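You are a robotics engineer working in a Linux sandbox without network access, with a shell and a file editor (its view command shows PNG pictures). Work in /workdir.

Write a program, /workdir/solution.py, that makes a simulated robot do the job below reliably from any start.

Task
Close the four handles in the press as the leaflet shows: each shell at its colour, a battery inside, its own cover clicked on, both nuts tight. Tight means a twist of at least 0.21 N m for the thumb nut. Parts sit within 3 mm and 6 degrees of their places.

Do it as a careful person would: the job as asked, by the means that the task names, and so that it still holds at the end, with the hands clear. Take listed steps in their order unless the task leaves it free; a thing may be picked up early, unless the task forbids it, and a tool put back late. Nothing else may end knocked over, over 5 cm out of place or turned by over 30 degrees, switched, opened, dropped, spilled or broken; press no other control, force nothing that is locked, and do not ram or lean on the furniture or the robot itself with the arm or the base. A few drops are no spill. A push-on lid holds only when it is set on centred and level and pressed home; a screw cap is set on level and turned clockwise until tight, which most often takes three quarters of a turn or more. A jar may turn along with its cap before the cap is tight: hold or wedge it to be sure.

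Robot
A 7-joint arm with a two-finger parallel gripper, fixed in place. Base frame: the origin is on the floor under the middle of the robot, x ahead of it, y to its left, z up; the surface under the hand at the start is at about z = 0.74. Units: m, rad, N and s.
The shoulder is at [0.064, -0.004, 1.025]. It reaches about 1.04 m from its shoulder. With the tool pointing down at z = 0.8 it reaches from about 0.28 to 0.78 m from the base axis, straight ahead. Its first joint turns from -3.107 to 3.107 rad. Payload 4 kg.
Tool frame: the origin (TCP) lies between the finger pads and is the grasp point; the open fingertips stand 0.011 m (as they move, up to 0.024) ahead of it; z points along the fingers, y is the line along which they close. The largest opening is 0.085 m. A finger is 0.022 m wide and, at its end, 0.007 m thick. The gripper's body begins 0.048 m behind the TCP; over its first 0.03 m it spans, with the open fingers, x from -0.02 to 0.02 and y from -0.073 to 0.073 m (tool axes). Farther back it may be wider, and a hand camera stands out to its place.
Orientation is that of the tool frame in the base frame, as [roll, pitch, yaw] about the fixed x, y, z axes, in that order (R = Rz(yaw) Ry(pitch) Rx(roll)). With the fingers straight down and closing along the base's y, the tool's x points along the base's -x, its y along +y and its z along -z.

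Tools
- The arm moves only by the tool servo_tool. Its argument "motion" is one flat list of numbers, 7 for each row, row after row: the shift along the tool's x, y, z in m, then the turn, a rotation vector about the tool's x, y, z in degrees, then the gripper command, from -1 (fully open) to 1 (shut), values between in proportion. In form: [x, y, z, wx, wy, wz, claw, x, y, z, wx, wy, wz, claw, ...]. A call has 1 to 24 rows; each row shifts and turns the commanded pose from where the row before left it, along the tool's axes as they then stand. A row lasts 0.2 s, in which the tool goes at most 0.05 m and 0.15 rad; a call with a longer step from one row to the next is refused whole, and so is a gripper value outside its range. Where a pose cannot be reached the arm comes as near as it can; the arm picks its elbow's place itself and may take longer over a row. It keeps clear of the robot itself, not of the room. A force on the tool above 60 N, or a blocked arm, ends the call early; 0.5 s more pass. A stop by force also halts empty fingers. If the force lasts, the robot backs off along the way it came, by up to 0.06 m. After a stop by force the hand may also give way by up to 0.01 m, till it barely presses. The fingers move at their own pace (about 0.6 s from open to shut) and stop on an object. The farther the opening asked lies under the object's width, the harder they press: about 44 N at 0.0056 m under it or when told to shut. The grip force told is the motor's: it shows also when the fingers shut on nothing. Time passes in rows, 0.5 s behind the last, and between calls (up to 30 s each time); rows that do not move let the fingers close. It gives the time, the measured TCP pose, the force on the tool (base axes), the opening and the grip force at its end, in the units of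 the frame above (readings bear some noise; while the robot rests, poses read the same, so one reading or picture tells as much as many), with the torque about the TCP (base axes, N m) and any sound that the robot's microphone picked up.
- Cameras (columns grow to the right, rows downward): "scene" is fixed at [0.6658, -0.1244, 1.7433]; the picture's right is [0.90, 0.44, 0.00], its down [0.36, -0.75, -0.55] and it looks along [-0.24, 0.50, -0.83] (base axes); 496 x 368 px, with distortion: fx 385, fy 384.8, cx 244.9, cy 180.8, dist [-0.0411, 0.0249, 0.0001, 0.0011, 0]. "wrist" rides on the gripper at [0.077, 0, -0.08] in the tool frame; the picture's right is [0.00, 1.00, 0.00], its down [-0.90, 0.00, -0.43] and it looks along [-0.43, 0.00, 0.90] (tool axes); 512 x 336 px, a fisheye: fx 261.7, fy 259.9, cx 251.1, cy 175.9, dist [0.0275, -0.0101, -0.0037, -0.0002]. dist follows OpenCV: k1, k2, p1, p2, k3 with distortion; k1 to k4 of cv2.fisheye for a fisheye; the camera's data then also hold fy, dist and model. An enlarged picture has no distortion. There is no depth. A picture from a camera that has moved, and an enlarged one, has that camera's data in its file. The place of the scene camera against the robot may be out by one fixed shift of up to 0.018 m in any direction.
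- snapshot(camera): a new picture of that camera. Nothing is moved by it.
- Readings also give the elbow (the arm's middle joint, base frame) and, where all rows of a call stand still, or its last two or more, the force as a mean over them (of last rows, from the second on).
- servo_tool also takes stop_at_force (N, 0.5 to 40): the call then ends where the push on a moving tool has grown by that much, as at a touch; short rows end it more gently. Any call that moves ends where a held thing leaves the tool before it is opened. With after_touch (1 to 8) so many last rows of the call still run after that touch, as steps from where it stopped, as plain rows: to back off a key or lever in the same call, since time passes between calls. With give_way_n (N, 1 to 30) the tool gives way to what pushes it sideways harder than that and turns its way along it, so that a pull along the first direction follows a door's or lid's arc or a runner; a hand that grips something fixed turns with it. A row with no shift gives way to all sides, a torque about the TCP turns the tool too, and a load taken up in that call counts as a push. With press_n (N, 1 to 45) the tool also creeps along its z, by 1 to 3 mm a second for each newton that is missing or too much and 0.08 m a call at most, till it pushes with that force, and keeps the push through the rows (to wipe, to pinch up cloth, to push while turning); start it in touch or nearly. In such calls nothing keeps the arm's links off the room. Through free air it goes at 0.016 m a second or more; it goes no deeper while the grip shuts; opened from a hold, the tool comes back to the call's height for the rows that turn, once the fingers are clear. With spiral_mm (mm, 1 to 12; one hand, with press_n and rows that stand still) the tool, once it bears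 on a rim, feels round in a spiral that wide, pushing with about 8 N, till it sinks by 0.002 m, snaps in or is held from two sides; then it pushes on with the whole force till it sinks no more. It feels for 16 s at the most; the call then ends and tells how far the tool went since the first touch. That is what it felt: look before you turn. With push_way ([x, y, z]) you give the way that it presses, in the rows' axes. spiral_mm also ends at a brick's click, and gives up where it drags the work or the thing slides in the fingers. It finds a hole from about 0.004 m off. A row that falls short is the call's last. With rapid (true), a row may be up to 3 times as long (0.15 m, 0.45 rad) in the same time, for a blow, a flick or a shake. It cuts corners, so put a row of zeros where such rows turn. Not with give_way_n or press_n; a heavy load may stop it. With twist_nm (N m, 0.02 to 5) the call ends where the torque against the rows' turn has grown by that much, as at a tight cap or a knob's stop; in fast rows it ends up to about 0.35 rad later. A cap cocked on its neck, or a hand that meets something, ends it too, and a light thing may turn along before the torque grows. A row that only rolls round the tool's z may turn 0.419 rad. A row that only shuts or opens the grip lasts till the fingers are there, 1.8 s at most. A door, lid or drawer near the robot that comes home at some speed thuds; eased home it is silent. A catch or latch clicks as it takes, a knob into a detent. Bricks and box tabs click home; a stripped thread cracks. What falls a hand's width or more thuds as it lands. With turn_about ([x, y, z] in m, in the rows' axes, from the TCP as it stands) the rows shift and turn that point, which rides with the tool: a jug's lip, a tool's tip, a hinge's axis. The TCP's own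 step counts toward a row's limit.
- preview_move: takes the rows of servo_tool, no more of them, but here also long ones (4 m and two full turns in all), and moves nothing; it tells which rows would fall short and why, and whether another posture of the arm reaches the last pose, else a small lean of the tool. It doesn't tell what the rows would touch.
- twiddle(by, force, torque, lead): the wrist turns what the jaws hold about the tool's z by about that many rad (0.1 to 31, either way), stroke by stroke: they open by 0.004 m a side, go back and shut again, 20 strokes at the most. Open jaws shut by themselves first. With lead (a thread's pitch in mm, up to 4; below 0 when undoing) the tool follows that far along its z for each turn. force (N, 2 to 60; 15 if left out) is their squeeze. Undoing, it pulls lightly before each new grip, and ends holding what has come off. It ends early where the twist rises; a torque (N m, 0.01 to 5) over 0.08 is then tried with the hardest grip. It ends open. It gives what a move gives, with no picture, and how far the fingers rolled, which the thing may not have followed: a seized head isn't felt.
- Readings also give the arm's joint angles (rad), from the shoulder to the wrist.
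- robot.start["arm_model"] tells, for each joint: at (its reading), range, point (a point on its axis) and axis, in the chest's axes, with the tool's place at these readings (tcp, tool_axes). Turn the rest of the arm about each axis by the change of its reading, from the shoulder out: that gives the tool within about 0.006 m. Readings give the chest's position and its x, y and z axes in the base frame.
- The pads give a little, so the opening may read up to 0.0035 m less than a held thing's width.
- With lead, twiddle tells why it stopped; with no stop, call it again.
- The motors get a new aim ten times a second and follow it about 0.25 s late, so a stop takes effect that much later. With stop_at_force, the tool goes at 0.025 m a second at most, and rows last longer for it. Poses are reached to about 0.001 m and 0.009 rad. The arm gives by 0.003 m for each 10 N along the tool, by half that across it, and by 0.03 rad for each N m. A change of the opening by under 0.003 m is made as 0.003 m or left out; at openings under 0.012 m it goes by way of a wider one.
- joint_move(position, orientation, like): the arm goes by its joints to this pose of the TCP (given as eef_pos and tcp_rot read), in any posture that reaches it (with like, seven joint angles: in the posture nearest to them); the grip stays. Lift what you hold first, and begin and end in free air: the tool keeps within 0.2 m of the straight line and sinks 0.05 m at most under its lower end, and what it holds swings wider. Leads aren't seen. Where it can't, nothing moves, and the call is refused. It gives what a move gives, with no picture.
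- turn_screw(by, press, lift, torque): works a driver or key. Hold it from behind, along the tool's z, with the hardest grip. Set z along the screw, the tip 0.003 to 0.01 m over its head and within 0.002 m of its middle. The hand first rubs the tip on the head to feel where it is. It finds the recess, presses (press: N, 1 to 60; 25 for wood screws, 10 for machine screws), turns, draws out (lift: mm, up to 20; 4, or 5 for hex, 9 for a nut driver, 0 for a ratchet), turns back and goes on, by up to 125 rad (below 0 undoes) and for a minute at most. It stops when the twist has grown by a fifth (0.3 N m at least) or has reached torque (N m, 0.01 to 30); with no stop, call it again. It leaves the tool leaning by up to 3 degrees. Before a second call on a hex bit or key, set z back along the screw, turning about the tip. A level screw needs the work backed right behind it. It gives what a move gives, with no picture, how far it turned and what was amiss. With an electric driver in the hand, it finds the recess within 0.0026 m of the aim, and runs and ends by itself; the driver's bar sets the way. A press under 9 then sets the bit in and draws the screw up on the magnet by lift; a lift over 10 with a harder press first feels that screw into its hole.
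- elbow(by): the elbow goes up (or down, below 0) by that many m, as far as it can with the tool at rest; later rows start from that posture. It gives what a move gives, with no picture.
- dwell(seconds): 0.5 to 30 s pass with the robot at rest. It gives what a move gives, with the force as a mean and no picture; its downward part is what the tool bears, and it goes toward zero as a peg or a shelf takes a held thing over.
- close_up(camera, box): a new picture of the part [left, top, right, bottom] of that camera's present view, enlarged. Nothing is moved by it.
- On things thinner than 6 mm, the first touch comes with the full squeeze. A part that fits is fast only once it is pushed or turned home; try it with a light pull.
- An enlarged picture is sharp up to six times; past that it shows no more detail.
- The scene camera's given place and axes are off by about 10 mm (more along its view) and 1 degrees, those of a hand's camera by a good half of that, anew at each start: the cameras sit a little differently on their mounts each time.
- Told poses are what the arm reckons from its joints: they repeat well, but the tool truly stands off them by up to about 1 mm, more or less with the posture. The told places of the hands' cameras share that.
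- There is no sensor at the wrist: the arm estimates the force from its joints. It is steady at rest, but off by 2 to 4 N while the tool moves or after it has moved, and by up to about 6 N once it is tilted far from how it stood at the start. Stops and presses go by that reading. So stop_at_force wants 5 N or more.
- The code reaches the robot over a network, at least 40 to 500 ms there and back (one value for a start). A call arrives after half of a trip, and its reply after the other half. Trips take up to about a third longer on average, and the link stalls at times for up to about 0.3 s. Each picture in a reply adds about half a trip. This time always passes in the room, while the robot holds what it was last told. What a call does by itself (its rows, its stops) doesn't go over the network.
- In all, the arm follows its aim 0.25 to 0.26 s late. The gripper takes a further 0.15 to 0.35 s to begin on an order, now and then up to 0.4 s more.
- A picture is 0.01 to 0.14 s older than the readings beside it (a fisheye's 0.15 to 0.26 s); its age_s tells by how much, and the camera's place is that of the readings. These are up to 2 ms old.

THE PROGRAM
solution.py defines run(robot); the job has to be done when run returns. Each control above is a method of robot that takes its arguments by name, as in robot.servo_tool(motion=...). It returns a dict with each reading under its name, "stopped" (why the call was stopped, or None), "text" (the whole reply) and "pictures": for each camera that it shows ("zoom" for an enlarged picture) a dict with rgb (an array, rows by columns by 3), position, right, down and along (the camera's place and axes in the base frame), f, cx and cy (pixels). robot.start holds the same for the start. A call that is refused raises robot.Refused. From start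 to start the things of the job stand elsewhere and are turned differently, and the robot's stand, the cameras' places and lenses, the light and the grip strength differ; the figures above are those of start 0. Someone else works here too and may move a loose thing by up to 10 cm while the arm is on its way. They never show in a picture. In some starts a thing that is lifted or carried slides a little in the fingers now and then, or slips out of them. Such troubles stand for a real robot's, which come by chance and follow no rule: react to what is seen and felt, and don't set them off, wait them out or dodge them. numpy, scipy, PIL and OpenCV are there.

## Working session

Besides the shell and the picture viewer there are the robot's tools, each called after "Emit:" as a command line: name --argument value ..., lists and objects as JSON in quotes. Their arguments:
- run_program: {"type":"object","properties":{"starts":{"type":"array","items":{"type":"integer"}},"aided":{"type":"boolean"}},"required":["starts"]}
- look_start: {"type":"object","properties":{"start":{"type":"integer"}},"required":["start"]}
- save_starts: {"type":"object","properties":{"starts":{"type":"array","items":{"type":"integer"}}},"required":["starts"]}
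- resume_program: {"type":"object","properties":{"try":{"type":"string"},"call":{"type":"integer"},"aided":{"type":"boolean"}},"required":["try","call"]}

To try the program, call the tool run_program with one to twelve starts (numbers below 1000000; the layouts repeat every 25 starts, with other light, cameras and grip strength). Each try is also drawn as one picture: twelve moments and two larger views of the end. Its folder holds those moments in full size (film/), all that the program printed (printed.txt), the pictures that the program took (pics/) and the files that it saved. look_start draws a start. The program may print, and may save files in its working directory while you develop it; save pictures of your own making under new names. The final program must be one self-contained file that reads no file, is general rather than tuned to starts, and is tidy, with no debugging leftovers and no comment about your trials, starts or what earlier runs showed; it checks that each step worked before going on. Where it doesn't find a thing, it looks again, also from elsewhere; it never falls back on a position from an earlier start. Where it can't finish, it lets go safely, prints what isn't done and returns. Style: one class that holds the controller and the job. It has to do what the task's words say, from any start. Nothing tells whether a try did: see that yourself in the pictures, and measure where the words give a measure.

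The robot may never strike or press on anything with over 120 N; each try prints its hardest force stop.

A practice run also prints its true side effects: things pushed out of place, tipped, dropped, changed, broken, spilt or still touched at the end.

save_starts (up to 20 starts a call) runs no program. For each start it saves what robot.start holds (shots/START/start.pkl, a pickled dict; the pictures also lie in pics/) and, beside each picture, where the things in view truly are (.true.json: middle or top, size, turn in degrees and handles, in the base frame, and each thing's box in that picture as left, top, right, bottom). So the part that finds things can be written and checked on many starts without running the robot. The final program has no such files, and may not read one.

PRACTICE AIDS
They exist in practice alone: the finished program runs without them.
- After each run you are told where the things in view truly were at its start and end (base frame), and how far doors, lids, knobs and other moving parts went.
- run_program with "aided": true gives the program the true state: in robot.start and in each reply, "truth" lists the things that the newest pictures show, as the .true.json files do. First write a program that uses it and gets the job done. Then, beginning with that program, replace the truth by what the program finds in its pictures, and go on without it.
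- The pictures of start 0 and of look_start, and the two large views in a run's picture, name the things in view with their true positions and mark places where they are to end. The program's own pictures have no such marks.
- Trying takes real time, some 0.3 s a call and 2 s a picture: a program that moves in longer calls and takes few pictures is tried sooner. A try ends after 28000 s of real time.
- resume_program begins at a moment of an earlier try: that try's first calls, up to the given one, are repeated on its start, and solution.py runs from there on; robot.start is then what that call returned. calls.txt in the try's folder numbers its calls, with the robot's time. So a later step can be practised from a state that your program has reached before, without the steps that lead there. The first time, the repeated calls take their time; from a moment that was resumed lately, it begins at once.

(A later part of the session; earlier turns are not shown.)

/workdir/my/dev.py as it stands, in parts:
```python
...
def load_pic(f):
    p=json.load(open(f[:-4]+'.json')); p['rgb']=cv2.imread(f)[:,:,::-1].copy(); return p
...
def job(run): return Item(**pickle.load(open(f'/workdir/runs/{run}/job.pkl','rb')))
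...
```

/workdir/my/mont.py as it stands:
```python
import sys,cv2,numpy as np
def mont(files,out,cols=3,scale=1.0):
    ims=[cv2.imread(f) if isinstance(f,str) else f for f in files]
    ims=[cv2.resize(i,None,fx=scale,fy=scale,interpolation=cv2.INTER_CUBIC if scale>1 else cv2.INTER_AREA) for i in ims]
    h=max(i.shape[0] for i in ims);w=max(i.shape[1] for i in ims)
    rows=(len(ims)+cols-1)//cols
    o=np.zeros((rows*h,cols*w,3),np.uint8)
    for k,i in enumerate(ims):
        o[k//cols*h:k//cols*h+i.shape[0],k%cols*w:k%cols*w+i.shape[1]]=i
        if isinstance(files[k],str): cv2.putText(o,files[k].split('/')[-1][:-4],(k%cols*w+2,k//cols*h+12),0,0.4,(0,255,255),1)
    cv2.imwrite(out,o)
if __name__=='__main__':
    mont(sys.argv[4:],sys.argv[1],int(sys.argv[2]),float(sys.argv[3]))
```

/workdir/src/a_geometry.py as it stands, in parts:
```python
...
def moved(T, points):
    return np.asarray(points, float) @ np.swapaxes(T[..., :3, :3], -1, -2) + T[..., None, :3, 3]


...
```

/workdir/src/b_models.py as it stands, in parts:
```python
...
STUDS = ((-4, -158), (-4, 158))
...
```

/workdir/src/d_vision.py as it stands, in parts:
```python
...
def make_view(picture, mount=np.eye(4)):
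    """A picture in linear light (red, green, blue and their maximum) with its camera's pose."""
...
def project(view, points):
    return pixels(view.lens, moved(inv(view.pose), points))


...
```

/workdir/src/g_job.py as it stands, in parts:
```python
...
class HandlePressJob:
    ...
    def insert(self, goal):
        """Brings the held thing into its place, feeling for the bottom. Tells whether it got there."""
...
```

```bash
cd /workdir; for s in 1 3 4 5 7; do echo == $s; n=$(grep -m1 'fit_one plan(<red' runs/011_start$s/log.txt | awk '{print $1}'); W=130 my/lg 011_start$s $n 999 "stop_at_force': 11\|in_hand\|inspect bar" | head -12; done; echo; W=150 my/lg 011_start8 120 142; W=150 my/lg 011_start5 282 298
```

```text
== 1
 246 442.3 in_hand True change [-0. 0.1 0.3 -0. 0.2 0.2] vs plan [-1.2 0.1 1.2 -0. 0.2 0.2] share=1.00 shown=0.28 (0.0s)
 253 455.6 . servo 3 {'stop_at_force': 11} [-4. 1.4 75.4 0.1 0. 90. ] w=22.0 F=[-1.5 1.1 -0.4] q3=-0.37 q7=1.31 TOUCH
 256 459.8 in_hand True change [-0. -0.2 -2.4 0.1 0.1 -0.3] vs plan [-1.2 -0.2 -1.2 0. 0.3 -0. ] share=1.00 shown=0.30 (0.0s)
 270 481.2 in_hand True change [-0. 0.1 -2.4 -0. 0.2 -0.1] vs plan [-0.4 0.1 -1.4 -0. 0.2 -0.1] share=0.99 shown=0.30 (0.0s)
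 277 494.6 . servo 3 {'stop_at_force': 11} [-4.3 -0. 71. 0.1 0.5 90. ] w=22.0 F=[ 0.3 0.8 -1.6] q3=-0.38 q7=1.29 TOUCH
 280 498.8 in_hand True change [-0.4 -0.1 -2.9 0. 2.1 -0.1] vs plan [-0.8 -0.1 -4.3 0. 2.3 -0.1] share=1.00 shown=0.31 (0.0s)
 294 519.5 in_hand True change [-0. 0.4 0.2 -0.1 0. -0. ] vs plan [-0.3 0.4 -0.4 -0.1 0. -0. ] share=0.99 shown=0.28 (0.0s)
 299 530.4 . servo 3 {'stop_at_force': 11} [-3.7 0.7 76.9 0.4 -0.1 90. ] w=22.0 F=[ 0.3 0.8 -0.1] q3=-0.41 q7=1.29 TOUCH
 302 534.6 in_hand True change [-0.1 -0.8 -2.7 0.1 0.3 -0.1] vs plan [-0.3 -0.4 -3.1 0.1 0.3 -0.1] share=1.00 shown=0.31 (0.0s)
 316 555.6 in_hand True change [-0.1 0.3 -0.1 -0. 0.3 -0.1] vs plan [-0. 0.3 0.2 -0. 0.3 -0.1] share=0.99 shown=0.27 (0.0s)
 320 565.3 . servo 3 {'stop_at_force': 11} [-4. 0.2 76.3 -0. -0.4 90.1] w=22.0 F=[-0.5 0. 0.3] q3=-0.43 q7=1.28 TOUCH
 323 569.7 in_hand True change [-0.1 -0.5 -2.8 0.1 0.4 0. ] vs plan [-0.1 -0.2 -2.6 0.1 0.7 -0.1] share=1.00 shown=0.30 (0.0s)
== 3
 269 571.7 in_hand True change [-0. 0.3 0.3 -0. 0.2 0.1] vs plan [-0.1 0.3 -0.6 -0. 0.2 0.1] share=0.99 shown=0.33 (0.0s)
 276 586.6 . servo 3 {'stop_at_force': 11} [ -3.2 -0.2 76.4 0.1 0.1 -90. ] w=22.1 F=[-3. 0.4 -3.2] q3=0.28 q7=-1.35 TOUCH
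 280 595.1 in_hand True change [ 0. -0.2 -7. 0. -0.1 -0.1] vs plan [-0.1 0.1 -7.6 -0. 0. 0. ] share=1.00 shown=0.37 (0.0s)
== 4
 269 507.7 in_hand True change [-0. -0.3 -0.3 0. 0.1 -0.3] vs plan [-0.2 -0.3 0.1 0. 0.1 -0.3] share=0.99 shown=0.30 (0.0s)
 274 518.6 . servo 3 {'stop_at_force': 11} [-3.9 -0.4 61.8 -0.1 -0.2 90.3] w=21.9 F=[1.3 1. 0.8] q3=-0.07 q7=1.43
 277 522.0 inspect bar [ 0. -0.1 -1. 0. 0. 0.1] share=1.00 shown=0.60 (0.1s)
 287 538.5 in_hand True change [ 0.7 -0. 0.2 0.1 -1.2 0. ] vs plan [ 0.8 -0. -0.4 0.1 -1.2 0. ] share=1.00 shown=1.00 (0.0s)
 320 750.9 in_hand True change [0.5 0.5 0.8 1.3 0.2 0.1] vs plan [ 0.5 0.5 -0.4 1.3 0.2 0.1] share=0.98 shown=1.00 (0.0s)
 332 768.5 in_hand True change [ 0.2 0.8 -0. 0.8 -0.6 -0. ] vs plan [-0.2 0.3 -1.1 0.8 -0.6 -0. ] share=1.00 shown=1.00 (0.0s)
== 5
 248 469.6 in_hand True change [ 0. -0.1 0. 0. -0.2 0.1] vs plan [ 0.3 -0.1 -0.9 0. -0.2 0.1] share=0.97 shown=0.26 (0.0s)
 251 478.5 . servo 3 {'stop_at_force': 11} [ -4.2 0.9 63. -0.1 0.1 -90. ] w=22.0 F=[-2.2 -1.2 3.7] q3=0.43 q7=-1.22
 254 482.5 inspect bar [-0. -0.6 -1.3 -0. -0.3 0. ] share=1.00 shown=0.58 (0.1s)
 282 535.5 in_hand True change [-0.9 -0.1 1.3 0.1 1.6 0. ] vs plan [ 0.1 -0.1 1.1 0.1 1.6 0. ] share=0.79 shown=1.00 (0.1s)
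 294 554.3 in_hand True change [ 1.3 -0.1 1.9 0. -0.5 0. ] vs plan [ 1.1 -0.1 2.1 0. -0.5 0. ] share=0.78 shown=1.00 (0.1s)
== 7
 247 482.4 in_hand True change [-0. -0.1 -0.4 0. 0. -0.3] vs plan [-0. -0.1 -0.9 0. 0. -0.3] share=0.99 shown=0.32 (0.0s)
 251 492.5 . servo 3 {'stop_at_force': 11} [-3.4 0.1 62.8 0. -0.1 90.4] w=22.0 F=[ 0.2 -0.8 1.7] q3=-0.33 q7=1.12
 254 496.5 inspect bar [ 0. 0. -1.1 0. -0.4 0.2] share=1.00 shown=0.61 (0.1s)
 262 510.6 in_hand True change [ 0.1 0.4 0.3 1.2 -0.2 0. ] vs plan [ 0.1 -0. 0.2 1.2 -0.2 0. ] share=1.00 shown=1.00 (0.0s)
 291 724.0 in_hand True change [ 0.6 0.2 0.3 0.3 -1.1 -0. ] vs plan [ 0.5 0.1 0.4 0.3 -1.1 -0. ] share=0.97 shown=1.00 (0.0s)

 120 237.0 . servo 11 [-114.7 -64.7 80.7 0.2 -0. 55.8] w=58.0 F=[ 1.5 0.1 -0.9] q3=-0.29 q7=0.88
 121 237.0 observe (3.8s) {'shell': 0, 'battery': 3, 'cover': 4, 'bar': 1, 'nut': 2}
 122 242.3 . servo 4 [-114.7 -64.6 40.8 0.3 -0. 55.8] w=58.0 F=[ 1.1 -2. 0.8] q3=-0.26 q7=0.86
 123 243.7 . servo 3 {'stop_at_force': 12} [-114.2 -64.5 21.1 0.3 -0. 55.8] w=58.0 F=[ 0.6 -0.5 0.3] q3=-0.25 q7=0.84
 124 245.7 . servo 3 [-114.2 -64.6 21.4 0.2 -0. 55.8] w=38.0 F=[ 0.6 -0.4 0.3] q3=-0.25 q7=0.85
 125 247.1 . servo 4 [-114.2 -64.4 55.4 0.2 -0. 55.8] w=38.0 F=[ 0.4 -2.1 -1.1] q3=-0.28 q7=0.86
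 125 247.1 > insert [ -8.5 -35. 1.6 0. 0. 0. ]
 126 249.9 . servo 11 [ -9.9 -35.5 84.2 0.1 0. -0. ] w=38.0 F=[-1. 1.1 1.2] q3=-0.03 q7=0.03
 127 249.9 in_hand True change [ 0.5 -0.5 0. -0.3 0.1 0. ] vs plan [ 0.8 -0.5 -0.4 -0.3 0.1 0. ] share=1.00 shown=1.00 (0.0s)
 127 249.9 press_shift [ 0.1 -0.3 0.3 0. 0. -0. ]
 128 251.6 . servo 5 [ -9.8 -35.5 68.8 0.1 0. 0. ] w=38.0 F=[0. 0.5 0.5] q3=-0.03 q7=0.03
 129 252.8 . servo 3 [ -9.8 -35.5 68.9 0.1 0. 0. ] w=38.0 F=[0. 0.5 0.5] q3=-0.03 q7=0.03
 130 253.9 . servo 3 [ -9. -34.8 69.2 0.4 -0.4 -0.6] w=38.0 F=[ 1.1 0.8 -1.9] q3=-0.03 q7=0.03
 131 255.1 . servo 3 [ -8.9 -34.8 68.9 0.5 0.3 0. ] w=38.0 F=[ 1.2 0.4 -1.5] q3=-0.03 q7=0.03
 132 256.2 . servo 3 [ -9.3 -34.9 69.7 0.1 0. -0. ] w=38.0 F=[ 1.2 0.1 -0.4] q3=-0.03 q7=0.03
 133 257.7 . servo 2 {'stop_at_force': 11} [ -8.8 -34.9 61. 0.1 0. -0. ] w=38.0 F=[ 0. 0.3 -0.4] q3=-0.03 q7=0.03 TOUCH
 134 259.1 . servo 4 [ -9.6 -35.5 84.9 0.1 0. -0. ] w=38.0 F=[-0.4 0.7 -1. ] q3=-0.03 q7=0.03
 135 260.5 . servo 4 [-10.8 -35. 84.7 0.4 -0.4 -0. ] w=38.0 F=[ 0.8 -0.2 -2.2] q3=-0.03 q7=0.03
 136 260.5 in_hand True change [-0.1 0.1 -0.1 -0.1 -0. 0. ] vs plan [ 0.8 -0.3 -0.5 -0.4 0. 0. ] share=1.00 shown=1.00 (0.0s)
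 136 260.5 press_shift [-0. -0. 0.1 0. 0. -0. ]
 137 262.2 . servo 5 [-10.3 -34.9 68.8 0.4 -0.3 -0. ] w=38.0 F=[-0.3 -0.6 0.7] q3=-0.03 q7=0.03
 138 263.3 . servo 3 [ -9.8 -35.5 68.6 0.4 -0.4 -0. ] w=38.0 F=[-1. 0.6 -0.2] q3=-0.03 q7=0.03
 139 264.5 . servo 3 [ -8.9 -34.6 69.2 0.5 0.4 0.1] w=38.0 F=[-0.8 0.7 -1.2] q3=-0.03 q7=0.03
 140 265.6 . servo 3 [ -8.9 -34.6 69.1 0.4 -0.4 0.1] w=38.0 F=[ 0.1 0. -1. ] q3=-0.03 q7=0.03
 141 266.8 . servo 3 [ -9.9 -35.5 68.9 0.5 0.4 -0. ] w=38.0 F=[ 1.4 -0.5 -1.8] q3=-0.03 q7=0.03
 142 268.2 . servo 2 {'stop_at_force': 11} [ -8.8 -35.7 60.9 0.3 0.1 -0. ] w=38.0 F=[ 1.3 0.3 -0.2] q3=-0.03 q7=0.03 TOUCH
 282 535.5 in_hand True change [-0.9 -0.1 1.3 0.1 1.6 0. ] vs plan [ 0.1 -0.1 1.1 0.1 1.6 0. ] share=0.79 shown=1.00 (0.1s)
 283 536.9 . servo 2 [ -38.9 -401.7 33.4 0. -9.6 -40. ] w=31.9 F=[-0.5 -0.9 0.4] q3=0.17 q7=0.11
 284 538.9 . servo 3 {'stop_at_force': 7} [ -37.6 -402.5 13.9 0. -9.5 -40. ] w=31.9 F=[-0.5 -2.6 2. ] q3=0.17 q7=0.11 TOUCH
 285 541.0 . servo 3 [ -38.2 -401.7 13.9 0. -9.5 -40. ] w=43.5 F=[-0.4 -2.8 1.8] q3=0.17 q7=0.11
 286 542.9 . servo 6 [ -38.9 -402.4 58.9 0. -9.6 -40. ] w=44.1 F=[-0.5 -0.3 0.3] q3=0.17 q7=0.10
 286 542.9 < set_aside None (0.4s)
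 286 542.9 > fit_one plan(<black nut loose [ -35. -405. -13.6 0. 0. -40. ]> hold=[ 0. 0. 26.2 -0. 0. 0. ] h=3 open=52 goal=True cost=0.0)
 287 544.7 . servo 5 [ -36.2 -404. 72.5 -0.1 -0. -40.1] w=56.0 F=[-1. -0.9 1. ] q3=0.18 q7=0.06
 288 544.7 observe (0.0s) {'shell': 0, 'battery': 0, 'cover': 0, 'bar': 0, 'nut': 1}
 289 546.6 . servo 4 [ -34.6 -404.3 34. -0.1 -0. -40.1] w=52.1 F=[-2.8 -0.8 1.5] q3=0.18 q7=0.07
 290 548.1 . servo 3 {'stop_at_force': 12} [ -35. -404. 12.1 -0.1 0.1 -40.1] w=51.7 F=[ 0. -0.8 0.3] q3=0.17 q7=0.07
 291 550.0 . servo 3 [ -35.1 -404.4 12.5 -0.1 -0. -40.1] w=31.9 F=[ 0. -0.7 0.4] q3=0.17 q7=0.07
 292 551.6 . servo 4 [ -34.8 -404.4 47.9 -0.1 -0. -40.1] w=31.9 F=[-1.7 -0.2 -1.1] q3=0.18 q7=0.06
 292 551.6 > insert [ -4. -158. 58.7 0. 0. -15. ]
 293 554.3 . servo 10 [ -3.4 -158.5 95.9 -0.1 0.2 -15.1] w=31.9 F=[-1.9 -0.7 1. ] q3=0.08 q7=0.12
 294 554.3 in_hand True change [ 1.3 -0.1 1.9 0. -0.5 0. ] vs plan [ 1.1 -0.1 2.1 0. -0.5 0. ] share=0.78 shown=1.00 (0.1s)
 294 554.3 press_shift [-0.2 -0.5 0.5 0. 0. 0. ]
 295 556.4 . servo 5 [ -5.1 -158.3 86.8 -0.1 0.2 -15.1] w=31.9 F=[-2.3 -0.2 1.8] q3=0.08 q7=0.12
 296 557.6 . servo 2 {'stop_at_force': 7} [ -3.7 -158.6 80.6 -0.2 0.4 -15.1] w=31.9 F=[0.4 1.6 1.9] q3=0.08 q7=0.12
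 296 557.6 < insert True (0.2s)
 297 622.4 . twidd {'by': 31, 'force': 15, 'torque': 0.32, 'lead': 1.25} [ -4.2 -158.2 79.4 -0.3 -0.9 154.1] w=48.1 F=[ 0. -1.5 0.1] q3=0.68 q7=-2.87 
 298 623.9 . servo 4 [ -4. -158.7 124.7 -0.2 -0.9 154.1] w=48.1 F=[-0.5 -1.6 -0.1] q3=0.70 q7=-2.90
```

```bash
cd /workdir/runs; ls 011_start8/o_1[0-4]* 011_start5/o_2[89]* 011_start5/o_30* 011_start6/o_1[0-2]*
```

```text
011_start5/o_282_hand.jpg
011_start5/o_294_hand.jpg
011_start5/o_301_seat.jpg
011_start5/o_308_seat.jpg
011_start6/o_103_hand.jpg
011_start6/o_112_seat.jpg
011_start6/o_122_hand.jpg
011_start8/o_102_seat.jpg
011_start8/o_110_hand.jpg
011_start8/o_119_seat.jpg
011_start8/o_127_hand.jpg
011_start8/o_136_hand.jpg
011_start8/o_145_hand.jpg
```

```bash
cd /workdir/runs; python3 ../my/mont.py ../my/m.png 3 1 011_start5/o_294_hand.jpg 011_start5/o_301_seat.jpg 011_start8/o_119_seat.jpg 011_start8/o_127_hand.jpg 011_start6/o_112_seat.jpg 011_start6/o_122_hand.jpg; cd ..;  W=150 my/lg 011_start8 109 119;  W=150 my/lg 011_start6 102 112
```

```text
 109 223.2 . servo 7 [ -9.9 -35.8 80.2 0. 0.1 -0.2] w=38.0 F=[-0.7 -1. 0.1] q3=-0.03 q7=0.02
 110 223.2 in_hand True change [-0.5 -0.3 -0.3 0.1 -0.2 -0. ] vs plan [-0.1 -0.3 -0.2 0.1 -0.2 -0. ] share=1.00 shown=1.00 (0.0s)
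 110 223.2 press_shift [-1.8 -0.1 -1.1 0. 0. -0. ]
 111 224.8 . servo 5 [-10.6 -35.8 67.9 0. 0.1 -0.2] w=38.0 F=[0. 0. 0.3] q3=-0.03 q7=0.02
 112 226.0 . servo 3 [-10.1 -33.7 67.1 -0.3 0.5 -0.2] w=38.0 F=[ 0.2 0. -0.9] q3=-0.03 q7=0.01
 113 227.1 . servo 3 [-10.3 -35.5 68.1 -0. 0.1 0.4] w=38.0 F=[ 1.3 1.7 -0.6] q3=-0.04 q7=0.03
 114 228.3 . servo 3 [-10.5 -34.6 67.8 -0. 0.1 -0.2] w=38.0 F=[ 2.1 0.1 -1.1] q3=-0.00 q7=0.04
 115 229.4 . servo 3 [-10.5 -34.6 67.7 -0. 0.1 -0.2] w=38.0 F=[ 2.1 0.1 -1. ] q3=-0.00 q7=0.04
 116 230.7 . servo 2 {'stop_at_force': 11} [-10. -35.3 50.4 -0. 0.1 -0.2] w=38.0 F=[ 2.1 -0.3 -0.2] q3=-0.01 q7=0.04
 116 230.7 < insert True (0.1s)
 117 232.1 . servo 3 [-10. -35.3 49.4 -0. 0.1 -0.2] w=46.0 F=[ 1.8 -0.3 -0.3] q3=-0.01 q7=0.04
 118 233.8 . servo 6 [ -9.5 -34.8 94.8 -0. 0.1 -0.2] w=46.0 F=[-0.2 0. -0.4] q3=-0.01 q7=0.04
 119 233.8 press_shift [-0.2 -0.2 0. 0. 0. -0. ]
 119 233.8 inspect battery [-3. -0.2 0.2 -0.1 -0. 0.2] share=1.00 shown=1.00 (0.1s)
 119 233.8 < sits False (0.1s)
 119 233.8 > fit_one plan(<black battery loose [-113.8 -64.3 -13.6 0. 0. 55.8]> hold=[ 0. 0. 34.5 -0. 0. 0. ] h=12 open=58 goal=True cost=0.3)
 102 223.7 . servo 14 [ -9.1 -35.2 85.8 -0.2 -0.3 -0.2] w=38.1 F=[ 0.6 -1. -1.3] q3=-0.05 q7=0.10
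 103 223.7 in_hand True change [ 0.5 -0.7 -0.1 -0. -0. 0.2] vs plan [ 0.3 -0.7 -0.9 -0. -0. 0.2] share=1.00 shown=1.00 (0.0s)
 103 223.7 press_shift [0.1 0.1 0.1 0. 0. 0. ]
 104 225.7 . servo 5 [ -9.2 -36.3 69.9 -0.2 -0.3 -0.2] w=38.1 F=[-0.2 0.4 -0.3] q3=-0.05 q7=0.10
 105 227.0 . servo 3 [ -8.8 -35.4 68.6 -0.1 0.2 -0.2] w=38.1 F=[-0.4 -0.2 -0.3] q3=-0.05 q7=0.10
 106 228.3 . servo 3 [ -8.8 -35.4 68.6 -0.1 0.2 -0.2] w=38.1 F=[-0.4 -0.1 -0.3] q3=-0.05 q7=0.10
 107 229.6 . servo 3 [ -8.2 -35.9 69.3 0.2 -0.4 -0.2] w=38.1 F=[-0.5 0.2 -1.8] q3=-0.05 q7=0.11
 108 230.9 . servo 3 [ -8.9 -36.1 68.7 -0.1 0.2 -0.2] w=38.1 F=[ 0.6 -0.3 -0.8] q3=-0.05 q7=0.10
 109 232.3 . servo 2 {'stop_at_force': 11} [ -8.7 -35.9 50.1 -0.1 0.2 -0.2] w=38.1 F=[-0.7 -0.3 -0.3] q3=-0.05 q7=0.10
 109 232.3 < insert True (0.2s)
 110 233.8 . servo 3 [ -8.6 -35.9 50.4 -0.1 0.2 -0.2] w=45.9 F=[-0.9 -0.5 0.2] q3=-0.05 q7=0.10
 111 235.7 . servo 6 [ -8.7 -35.9 96.1 -0.1 0.2 -0.2] w=45.9 F=[ 0.1 -0.4 -2.7] q3=-0.05 q7=0.10
 112 235.7 press_shift [-0.4 0.1 0.1 0. 0. 0. ]
 112 235.7 inspect battery [-2.3 0.8 -0.2 0. 4.5 1. ] share=0.82 shown=1.00 (0.1s)
 112 235.7 < sits False (0.1s)
 112 235.7 > fit_one plan(<black battery loose [-80.5 462.6 -13.6 0. 0. 117. ]> hold=[ 0. 0. 34.5 -0. 0. 0. ] h=12 open=58 goal=True cost=0.4)
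```

View /workdir/my/m.png

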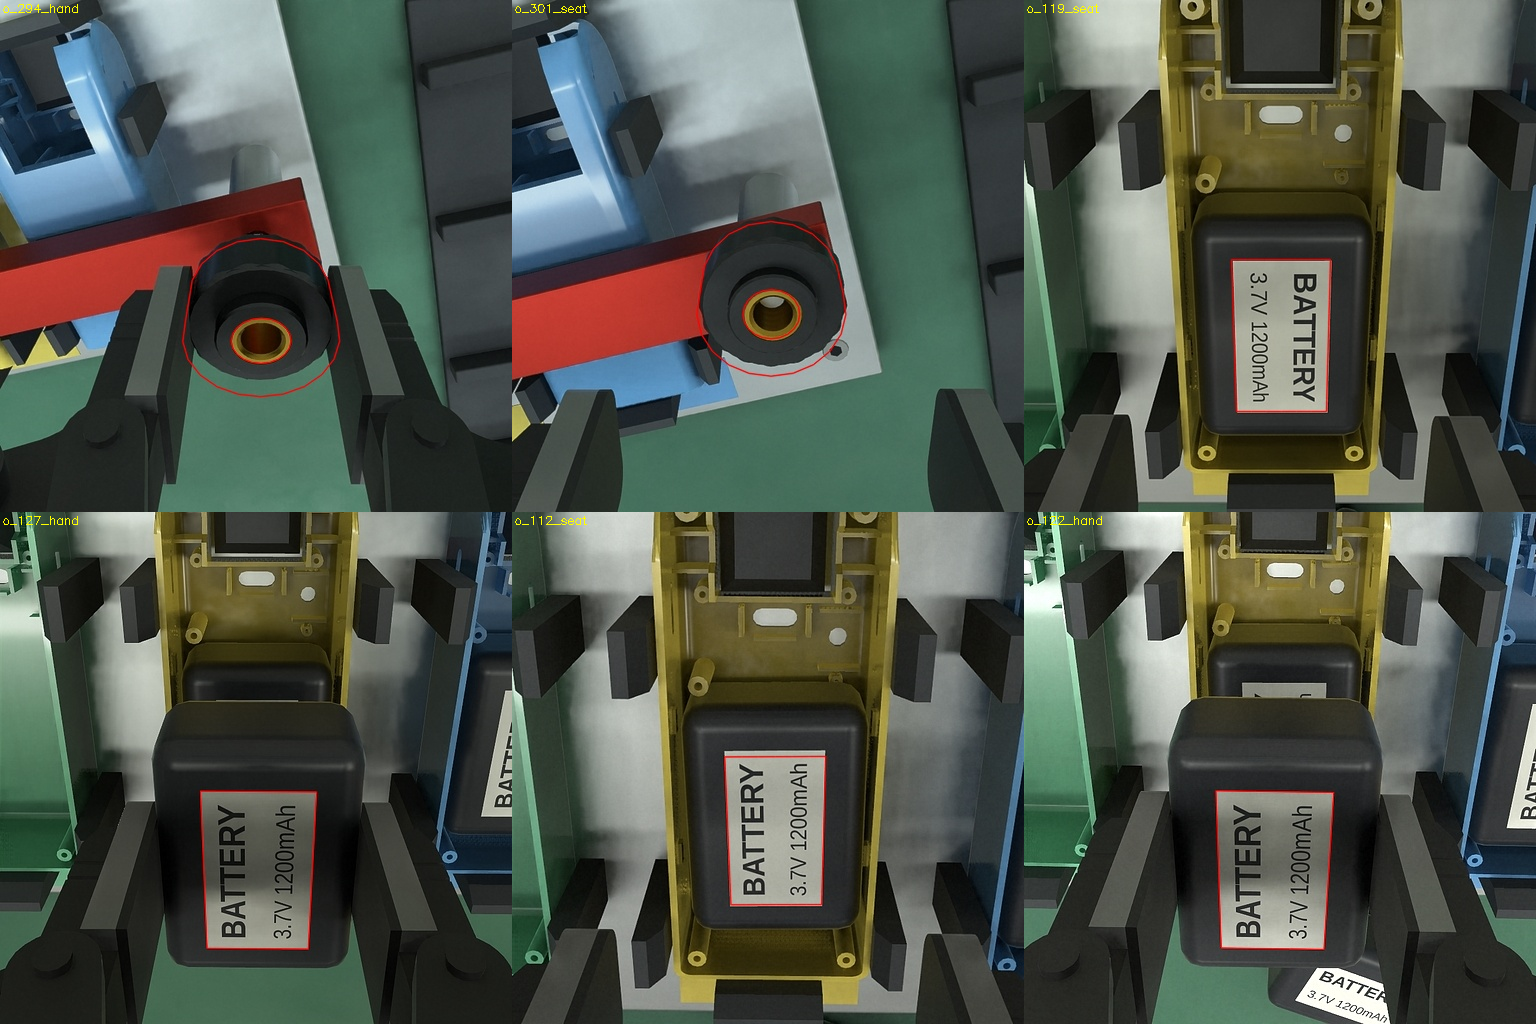

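```bash
cd /workdir; W=170 my/lg 011_start5 254 283; echo; W=150 my/lg 011_start6 82 93; W=150 my/lg 011_start3 283 300; grep -n 'heard' runs/011_start*/log.txt | grep -v snap | cut -c1-220; grep -n '^25[0-9]\|^ *25[0-9]' runs/011_start1/calls.txt | cut -c1-200 | head -12
```

```text
 254 482.5 press_shift [-0.3 0.3 0.2 0. 0. -0. ]
 254 482.5 inspect bar [-0. -0.6 -1.3 -0. -0.3 0. ] share=1.00 shown=0.58 (0.1s)
 254 482.5 < sits True (0.1s)
 254 482.5 > fit_one plan(<black nut loose [-173.3 423.9 -13.5 0. 0. -45. ]> hold=[-0. 0. 26.2 -0. -0. 90. ] h=3 open=52 goal=True cost=0.0)
 255 488.0 . servo 21 [-173.4 424.3 72.4 0.3 0. 44.9] w=56.4 F=[-0.5 -2. 2.8] q3=-0.15 q7=-0.09
 256 488.0 observe (0.0s) {'shell': 0, 'battery': 0, 'cover': 0, 'bar': 0, 'nut': 2}
 257 489.8 . servo 4 [-173.3 424.6 34.6 0.2 0. 44.9] w=52.4 F=[-1.2 -1.4 -0.6] q3=-0.15 q7=-0.10
 258 491.4 . servo 3 {'stop_at_force': 12} [-173.3 424.7 12.5 0.2 0. 44.9] w=52.4 F=[-0.6 0.4 -1.6] q3=-0.14 q7=-0.11
 259 493.5 . servo 3 [-173.2 424.8 12.6 0.3 0. 44.9] w=0.0 F=[-0.6 0.4 -1.6] q3=-0.14 q7=-0.11
 260 495.4 . servo 3 [-173.2 424.8 12.6 0.3 0. 44.9] w=51.7 F=[-0.6 0.4 -1.6] q3=-0.14 q7=-0.11
 261 496.9 . servo 4 [-172.7 424.7 73. 0.3 0. 44.8] w=51.7 F=[-1.3 -0.6 -0.2] q3=-0.16 q7=-0.10
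 261 496.9 < take None (0.2s)
 261 496.9 > fit_one plan(<black nut loose [ -32.1 -434. -13.5 0. 0. -45. ]> hold=[ 0. 0. 26.2 -0. 0. 0. ] h=3 open=52 goal=True cost=0.0)
 262 502.4 . servo 23 [ -32.4 -433.9 73.1 -0.2 -0.1 -45.2] w=56.4 F=[-1.2 -0.3 1.6] q3=0.20 q7=-0.01
 263 502.4 observe (0.0s) {'shell': 0, 'battery': 0, 'cover': 0, 'bar': 0, 'nut': 2}
 264 504.3 . servo 4 [ -32.6 -433.8 35.3 -0.2 -0.1 -45.2] w=52.4 F=[-0.9 0.7 1.3] q3=0.19 q7=-0.01
 265 505.8 . servo 3 {'stop_at_force': 12} [ -32.7 -434.2 12.9 -0.2 -0.1 -45.2] w=52.4 F=[-0.8 1.3 2.4] q3=0.19 q7=-0.01
 266 507.5 . servo 3 [ -32.4 -434.3 13.3 -0.2 -0.1 -45.2] w=31.2 F=[-0.9 1.2 2.4] q3=0.19 q7=-0.01
 267 509.2 . servo 4 [ -32.7 -435.2 48.6 -0.2 -0.1 -45.2] w=31.2 F=[ 0.4 -0.2 0.3] q3=0.19 q7=-0.01
 267 509.2 > insert [ -4. -158. 58.7 0. 0. -15. ]
 268 510.7 . servo 10 [ -22.1 -322.6 89.2 -0.4 0. -33. ] w=0.0 F=[-1.6 0.8 -1. ] q3=0.18 q7=0.09 stopped=stopped in row 4: the held thing left the tool; the commanded pos
 268 510.7 > lose
 268 510.7 forget <black nut gone [ -32.2 -434.5 -13.4 0. 0. -45. ]>
 269 512.3 . servo 3 [ -22.2 -322.7 89.1 -0.4 0.1 -33. ] w=10.1 F=[-2. 0.7 -1.4] q3=0.18 q7=0.09
 270 513.7 . servo 3 [ -22.2 -322.8 109.5 -0.4 0.1 -33. ] w=10.1 F=[ 0.6 0.8 -0.7] q3=0.18 q7=0.09
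 271 515.6 . servo 6 [ -48.3 -304.6 151.6 0.1 -14.9 -33.7] w=85.1 F=[ 0.7 0.6 -0.5] q3=0.17 q7=0.11
 272 515.6 take_note <black nut loose [ 12.7 -441.3 -13.6 0. 0. -45. ]>
 272 515.6 observe (0.1s) {'shell': 0, 'battery': 0, 'cover': 0, 'bar': 0, 'nut': 2}
 272 515.6 < lose None (0.2s)
 272 515.6 ! NOT HOLDING
 272 515.6 < insert False (0.3s)
 272 515.6 > fit_one plan(<black nut loose [-173. 424.5 -13.4 0. 0. -45. ]> hold=[-0. 0. 26.2 -0. -0. 75. ] h=3 open=52 goal=True cost=0.0)
 273 521.0 . servo 20 [-172.6 424.6 73. -0.1 0.3 30. ] w=56.4 F=[-1.7 -0.7 2.6] q3=-0.11 q7=-0.33
 274 521.0 forget <black nut gone [-173. 424.5 -13.4 0. 0. -45. ]>
 274 521.0 observe (0.0s) {'shell': 0, 'battery': 0, 'cover': 0, 'bar': 0, 'nut': 1}
 274 521.0 forget <black nut gone [-173. 424.5 -13.4 0. 0. -45. ]>
 274 521.0 < take None (0.1s)
 274 521.0 > fit_one plan(<black nut loose [ 12.7 -441.3 -13.6 0. 0. -45. ]> hold=[-3.2 0. 27.5 -0. -8. -0. ] h=3 open=52 goal=False cost=7.0)
 275 526.8 . servo 23 [ 9.6 -439. 73.8 -0.3 -7.8 -44.8] w=56.4 F=[-0.3 0.2 0.2] q3=0.19 q7=-0.04
 276 526.8 observe (0.0s) {'shell': 0, 'battery': 0, 'cover': 0, 'bar': 0, 'nut': 1}
 277 528.8 . servo 4 [ 11.1 -441.5 35.5 -0.3 -7.9 -44.8] w=52.4 F=[-0.1 0.2 0.5] q3=0.19 q7=-0.04
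 278 530.3 . servo 3 {'stop_at_force': 12} [ 10.8 -441. 13.5 -0.3 -7.8 -44.8] w=52.4 F=[-1. 0.4 1.4] q3=0.18 q7=-0.04
 279 532.0 . servo 3 [ 10.8 -440.9 14.2 -0.3 -7.9 -45.2] w=31.9 F=[-1.3 -0.1 2.2] q3=0.19 q7=-0.04
 280 533.5 . servo 4 [ 11.1 -441.3 49.4 -0.3 -7.9 -45.2] w=31.9 F=[-1.8 -1.4 0.7] q3=0.19 q7=-0.05
 280 533.5 > set_aside
 280 533.5 < free_spot [ -35. -405. -13.6 0. 0. -40. ] (0.2s)
 281 535.5 . servo 5 [ -38.7 -401.6 39.8 0.2 -8.1 -40. ] w=31.9 F=[-0.3 -0.7 0. ] q3=0.17 q7=0.11
 282 535.5 in_hand True change [-0.9 -0.1 1.3 0.1 1.6 0. ] vs plan [ 0.1 -0.1 1.1 0.1 1.6 0. ] share=0.79 shown=1.00 (0.1s)
 283 536.9 . servo 2 [ -38.9 -401.7 33.4 0. -9.6 -40. ] w=31.9 F=[-0.5 -0.9 0.4] q3=0.17 q7=0.11

 82 188.9 . servo 4 [-133.4 32.7 56.2 -0. 0.1 12.7] w=38.1 F=[-0.6 -0.4 -3.1] q3=0.03 q7=0.27
 82 188.9 > insert [ -9.3 -105.2 1.6 0. 0. 0. ]
 83 191.2 . servo 8 [ -10.4 -105.6 85.2 -0.1 -0.1 0.1] w=38.1 F=[-1.2 0.1 -1.1] q3=0.11 q7=0.35
 84 191.2 in_hand True change [-0.2 0.6 -0.1 -0. -0.1 0. ] vs plan [ 0.1 0.6 -0.9 -0. -0.1 0. ] share=1.00 shown=1.00 (0.0s)
 84 191.2 press_shift [-0.4 0. 0.1 0. 0. -0. ]
 85 193.3 . servo 5 [ -10. -105.4 69.4 -0.1 -0.1 0.1] w=38.1 F=[-1.1 -0.1 0.7] q3=0.10 q7=0.35
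 86 194.6 . servo 3 [ -10.4 -106.5 69.4 0. 0.4 -0.4] w=38.1 F=[-0.6 0. -0.7] q3=0.11 q7=0.35
 87 195.8 . servo 3 [ -9.7 -105.2 68.9 -0.1 -0.1 0.1] w=38.1 F=[-0.7 -0.1 -1. ] q3=0.10 q7=0.35
 88 197.1 . servo 3 [ -10.2 -106.3 68.7 -0.1 -0.1 0.1] w=38.1 F=[-0.4 0.3 -0.9] q3=0.10 q7=0.35
 89 198.4 . servo 3 [ -9.8 -105.1 68.2 0. 0.4 -0.4] w=38.1 F=[ 0.2 -0.1 -0.6] q3=0.11 q7=0.34
 90 199.8 . servo 2 {'stop_at_force': 11} [ -9.2 -105.1 50.1 0. 0.4 -0.4] w=38.1 F=[0.4 0.6 0.3] q3=0.10 q7=0.35
 90 199.8 < insert True (0.2s)
 91 201.4 . servo 3 [ -9.1 -105.2 50.5 0. 0.4 -0.4] w=45.9 F=[0.4 0.6 0.8] q3=0.10 q7=0.35
 92 203.4 . servo 6 [ -9.5 -105.2 95.2 0. 0.4 -0.4] w=45.9 F=[ 0.4 -0.4 -2.8] q3=0.10 q7=0.34
 93 203.4 press_shift [-0.1 0. -0.2 0. 0. 0. ]
 93 203.4 inspect battery [-2.2 -0.2 0.1 0. -0.2 0.1] share=1.00 shown=1.00 (0.1s)
 93 203.4 < sits True (0.1s)
 93 203.4 > fit_one plan(<black battery loose [-125.4 -165.6 -13.6 0. 0. 98.2]> hold=[ -0. -0. 34.5 -0. -0. 180. ] h=12 open=58 goal=True cost=0.2)
 283 600.5 . servo 3 [-185.4 -14.4 19.6 0.3 0.1 80. ] w=34.5 F=[ 0.2 1. -0.4] q3=-0.41 q7=1.07
 284 602.5 . servo 6 [-185.1 -14.7 64.8 0.3 0.1 80. ] w=34.5 F=[-2.8 1.8 -1. ] q3=-0.48 q7=1.12
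 284 602.5 < set_aside None (0.5s)
 284 602.5 > fit_one plan(<red bar loose [-185. -15. -13.6 0. 0. -100. ]> hold=[ -0. -0. 28.9 -0. -0. 180. ] h=5 open=42 goal=True cost=0.6)
 285 604.6 . servo 6 [-171.5 64.6 76. 0.4 0.2 80.1] w=56.4 F=[-0.5 1.9 1.5] q3=-0.48 q7=0.96
 286 606.0 . elbow {'by': 0.3} [-171.4 64.5 76.2 0.3 0.1 80. ] w=56.4 F=[ 0. 1.7 -0.1] q3=-0.32 q7=1.09 out of reach, approached as far as the arm can
 287 607.0 . servo 1 [-171.5 64.4 76.1 0.3 0.1 80. ] w=56.4 F=[ 0. 1.7 -0.1] q3=-0.32 q7=1.09
 288 607.0 observe (1.1s) {'shell': 0, 'battery': 0, 'cover': 0, 'bar': 1, 'nut': 2}
 289 610.3 . servo 6 [-185.8 -13.7 75.8 0.4 0.1 80.1] w=56.4 F=[-2.4 1.9 -0.2] q3=-0.33 q7=1.26
 290 611.9 . servo 3 [-185.8 -13.7 75.8 0.4 0.1 80.1] w=42.3 F=[-2.4 1.9 -0.1] q3=-0.33 q7=1.26
 291 613.4 . servo 4 [-186.4 -13.6 35.4 0.4 0.2 80.1] w=42.3 F=[-1.6 0. 1.3] q3=-0.29 q7=1.23
 292 615.0 . servo 3 {'stop_at_force': 12} [-186.2 -13.5 15.7 0.4 0.1 80.1] w=42.3 F=[0.9 1.9 0.4] q3=-0.28 q7=1.21
 293 616.8 . servo 3 [-186.6 -13.6 16. 0.3 -0. 80.1] w=22.1 F=[-1.4 3.7 -1.2] q3=-0.28 q7=1.21
 294 618.5 . servo 4 [-186.2 -13.6 51.3 0.2 -0. 80.1] w=22.1 F=[-0.6 2.1 -2.8] q3=-0.32 q7=1.24
 294 618.5 > insert [-4. 0. 34. 0. 0. 90.]
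 295 620.2 . servo 24 [-156.4 -11.4 76.6 0.1 -0.1 52.3] w=0.0 F=[-1.5 1.2 -0.1] q3=-0.18 q7=0.89 stopped=stopped in row 5: the held thing left the too
 295 620.2 > lose
 295 620.2 forget <red bar gone [-185.7 -14.5 -14. 0. 0. -99.9]>
 296 621.9 . servo 3 [-156.6 -11.4 76.5 0.1 -0.1 52.4] w=9.9 F=[-1.5 1.3 -0.2] q3=-0.18 q7=0.89
 297 623.4 . servo 3 [-157. -11.5 97. 0. -0.1 52.4] w=9.9 F=[-1.1 0.9 -1.1] q3=-0.19 q7=0.90
 298 626.6 . servo 12 [-188.7 -8.1 152.2 -0.1 -15.1 -5.9] w=85.1 F=[-1.2 1.3 -1. ] q3=0.06 q7=0.05
 299 626.6 observe (1.3s) {'shell': 0, 'battery': 0, 'cover': 0, 'bar': 0, 'nut': 2}
 299 626.6 < lose None (1.4s)
 299 626.6 ! NOT HOLDING
 299 626.6 < insert False (1.5s)
 299 626.6 > search bar
 300 629.8 . servo 5 [-217.1 -5. 192.1 -0.1 -15.1 -5.9] w=85.1 F=[-0.6 1. -1.7] q3=0.07 q7=0.03
runs/011_start6/log.txt:588: 300  528.2     . servo 15  [-34.4 131.5 111.8   0.2  -0.4  13.7] w=0.0 F=[-0.7 -0.6 -1.1] q3=0.03 q7=0.07 stopped=stopped in row 9: the held thing left the tool; the commanded pose is now the
250:250 447.7 s servo_tool
251:251 448.9 s servo_tool
252:252 454.3 s servo_tool
253:253 455.6 s servo_tool
254:254 457.0 s servo_tool
255:255 459.8 s servo_tool
256:256 459.9 s close_up
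257:257 460.9 s servo_tool
258:258 462.5 s servo_tool
259:259 464.5 s servo_tool
```

```bash
cd /workdir; python3 - <<'EOF'
import sys;sys.path.insert(0,'my')
from dev import *
j=job('011_start1');v=make_view(load_pic('runs/011_start1/pics/000_scene.png'))
print(project(v,moved(j.press,[[*STUDS[0],55],[*STUDS[1],55]])))
EOF
cat > solution.py <<'EOF'
import numpy as np
def run(robot):
    def sv(rows,**k):
        o=robot.servo_tool(motion=np.ravel(rows).tolist(),**k)
        print(k,np.round(np.array(o['eef_pos'])*1e3,1),o['contact_force'],o['moment'],o['grip_width'],(o['stopped'] or '')[:60],o.get('heard'))
    z=lambda d:[0,0,d/1e3,0,0,0,1]
    sv([z(0)]*3)
    robot.close_up(camera='scene',box=[190,100,330,240])
    robot.snapshot(camera='wrist')
    for i in range(8): sv([z(2),z(0),z(0)])
    robot.close_up(camera='scene',box=[190,100,330,240])
    robot.snapshot(camera='wrist')
EOF
```

```text
[[313.27 195.35]
 [219.29 146.59]]
```

Emit:
resume_program --try "011_start1" --call 253

```text
start 1: the program ran to its end; ended at 467 s after 13 calls; force stops 0; side effects: cp bar is still touched; picture: runs/012_start1/film.png
truly, at the start (base frame, m): pink handle shell middle [0.252, 0.599, 0.754], turned 29.0 degrees; battery pack middle [0.248, 0.421, 0.752], turned -26.0 degrees; green handle shell middle [0.165, 0.488, 0.754], turned -77.0 degrees; battery pack middle [0.324, 0.382, 0.752], turned 53.0 degrees; yellow handle shell middle [0.253, 0.735, 0.754], turned 62.0 degrees; battery pack middle [0.383, 0.324, 0.752], turned 47.0 degrees; blue handle shell middle [0.077, 0.662, 0.754], turned 166.0 degrees; battery pack middle [0.455, 0.217, 0.752], turned -59.0 degrees; clamp bar middle [0.19, 0.344, 0.748], turned -43.0 degrees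; pink handle cover middle [0.597, 0.126, 0.756], turned 43.0 degrees; green handle cover middle [0.702, 0.224, 0.756], turned 43.0 degrees; yellow handle cover middle [0.545, 0.182, 0.756], turned 43.0 degrees; blue handle cover middle [0.65, 0.28, 0.756], turned 43.0 degrees; thumb nut middle [0.141, 0.763, 0.748], turned -151.0 degrees; thumb nut middle [0.609, 0.008, 0.748], turned 14.0 degrees
truly, at the end (base frame, m): pink handle shell middle [0.381, 0.487, 0.767], turned 45.0 degrees; green handle shell middle [0.43, 0.437, 0.767], turned 45.0 degrees; yellow handle shell middle [0.48, 0.388, 0.767], turned 45.0 degrees; blue handle shell middle [0.529, 0.338, 0.767], turned 45.0 degrees; clamp bar middle [0.445, 0.405, 0.81], turned -45.0 degrees; pink handle cover middle [0.38, 0.486, 0.784], turned 45.0 degrees; green handle cover middle [0.429, 0.436, 0.784], turned 45.0 degrees; yellow handle cover middle [0.479, 0.387, 0.784], turned 45.0 degrees; blue handle cover middle [0.528, 0.337, 0.784], turned 45.0 degrees; thumb nut middle [0.141, 0.763, 0.748], turned -151.0 degrees; thumb nut middle [0.609, 0.008, 0.748], turned 14.0 degrees; leaflet middle [0.564, 0.629, 0.873], turned -50.0 degrees; cover rest middle [0.625, 0.204, 0.746], turned -47.0 degrees
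{} [444.2 403.8 828.4] [-1.3, 1.2, -1.2] [-0.28, -0.37, 0.1] 0.022  None
{} [444.4 404.  828.4] [-1.0, 1.1, 3.8] [-0.2, -0.39, 0.02] 0.022  None
{} [444.3 403.9 828.4] [-0.6, 1.2, 6.5] [-0.13, -0.33, 0.06] 0.022  None
{} [444.4 404.  828.4] [-2.6, 0.3, 10.2] [-0.19, -0.32, 0.03] 0.022  None
{} [444.3 403.9 828.4] [-2.1, -0.6, 13.1] [-0.15, -0.26, 0.07] 0.022  None
{} [444.4 404.  828.4] [-4.1, -1.6, 16.7] [-0.21, -0.24, 0.04] 0.022  None
{} [444.3 403.9 828.4] [-3.7, -2.5, 19.6] [-0.22, -0.23, 0.07] 0.022  None
{} [444.4 404.  828.4] [-5.7, -3.5, 23.3] [-0.23, -0.18, 0.06] 0.022  None
{} [444.4 404.  828.4] [-5.2, -4.5, 26.3] [-0.23, -0.15, 0.09] 0.022  None
```

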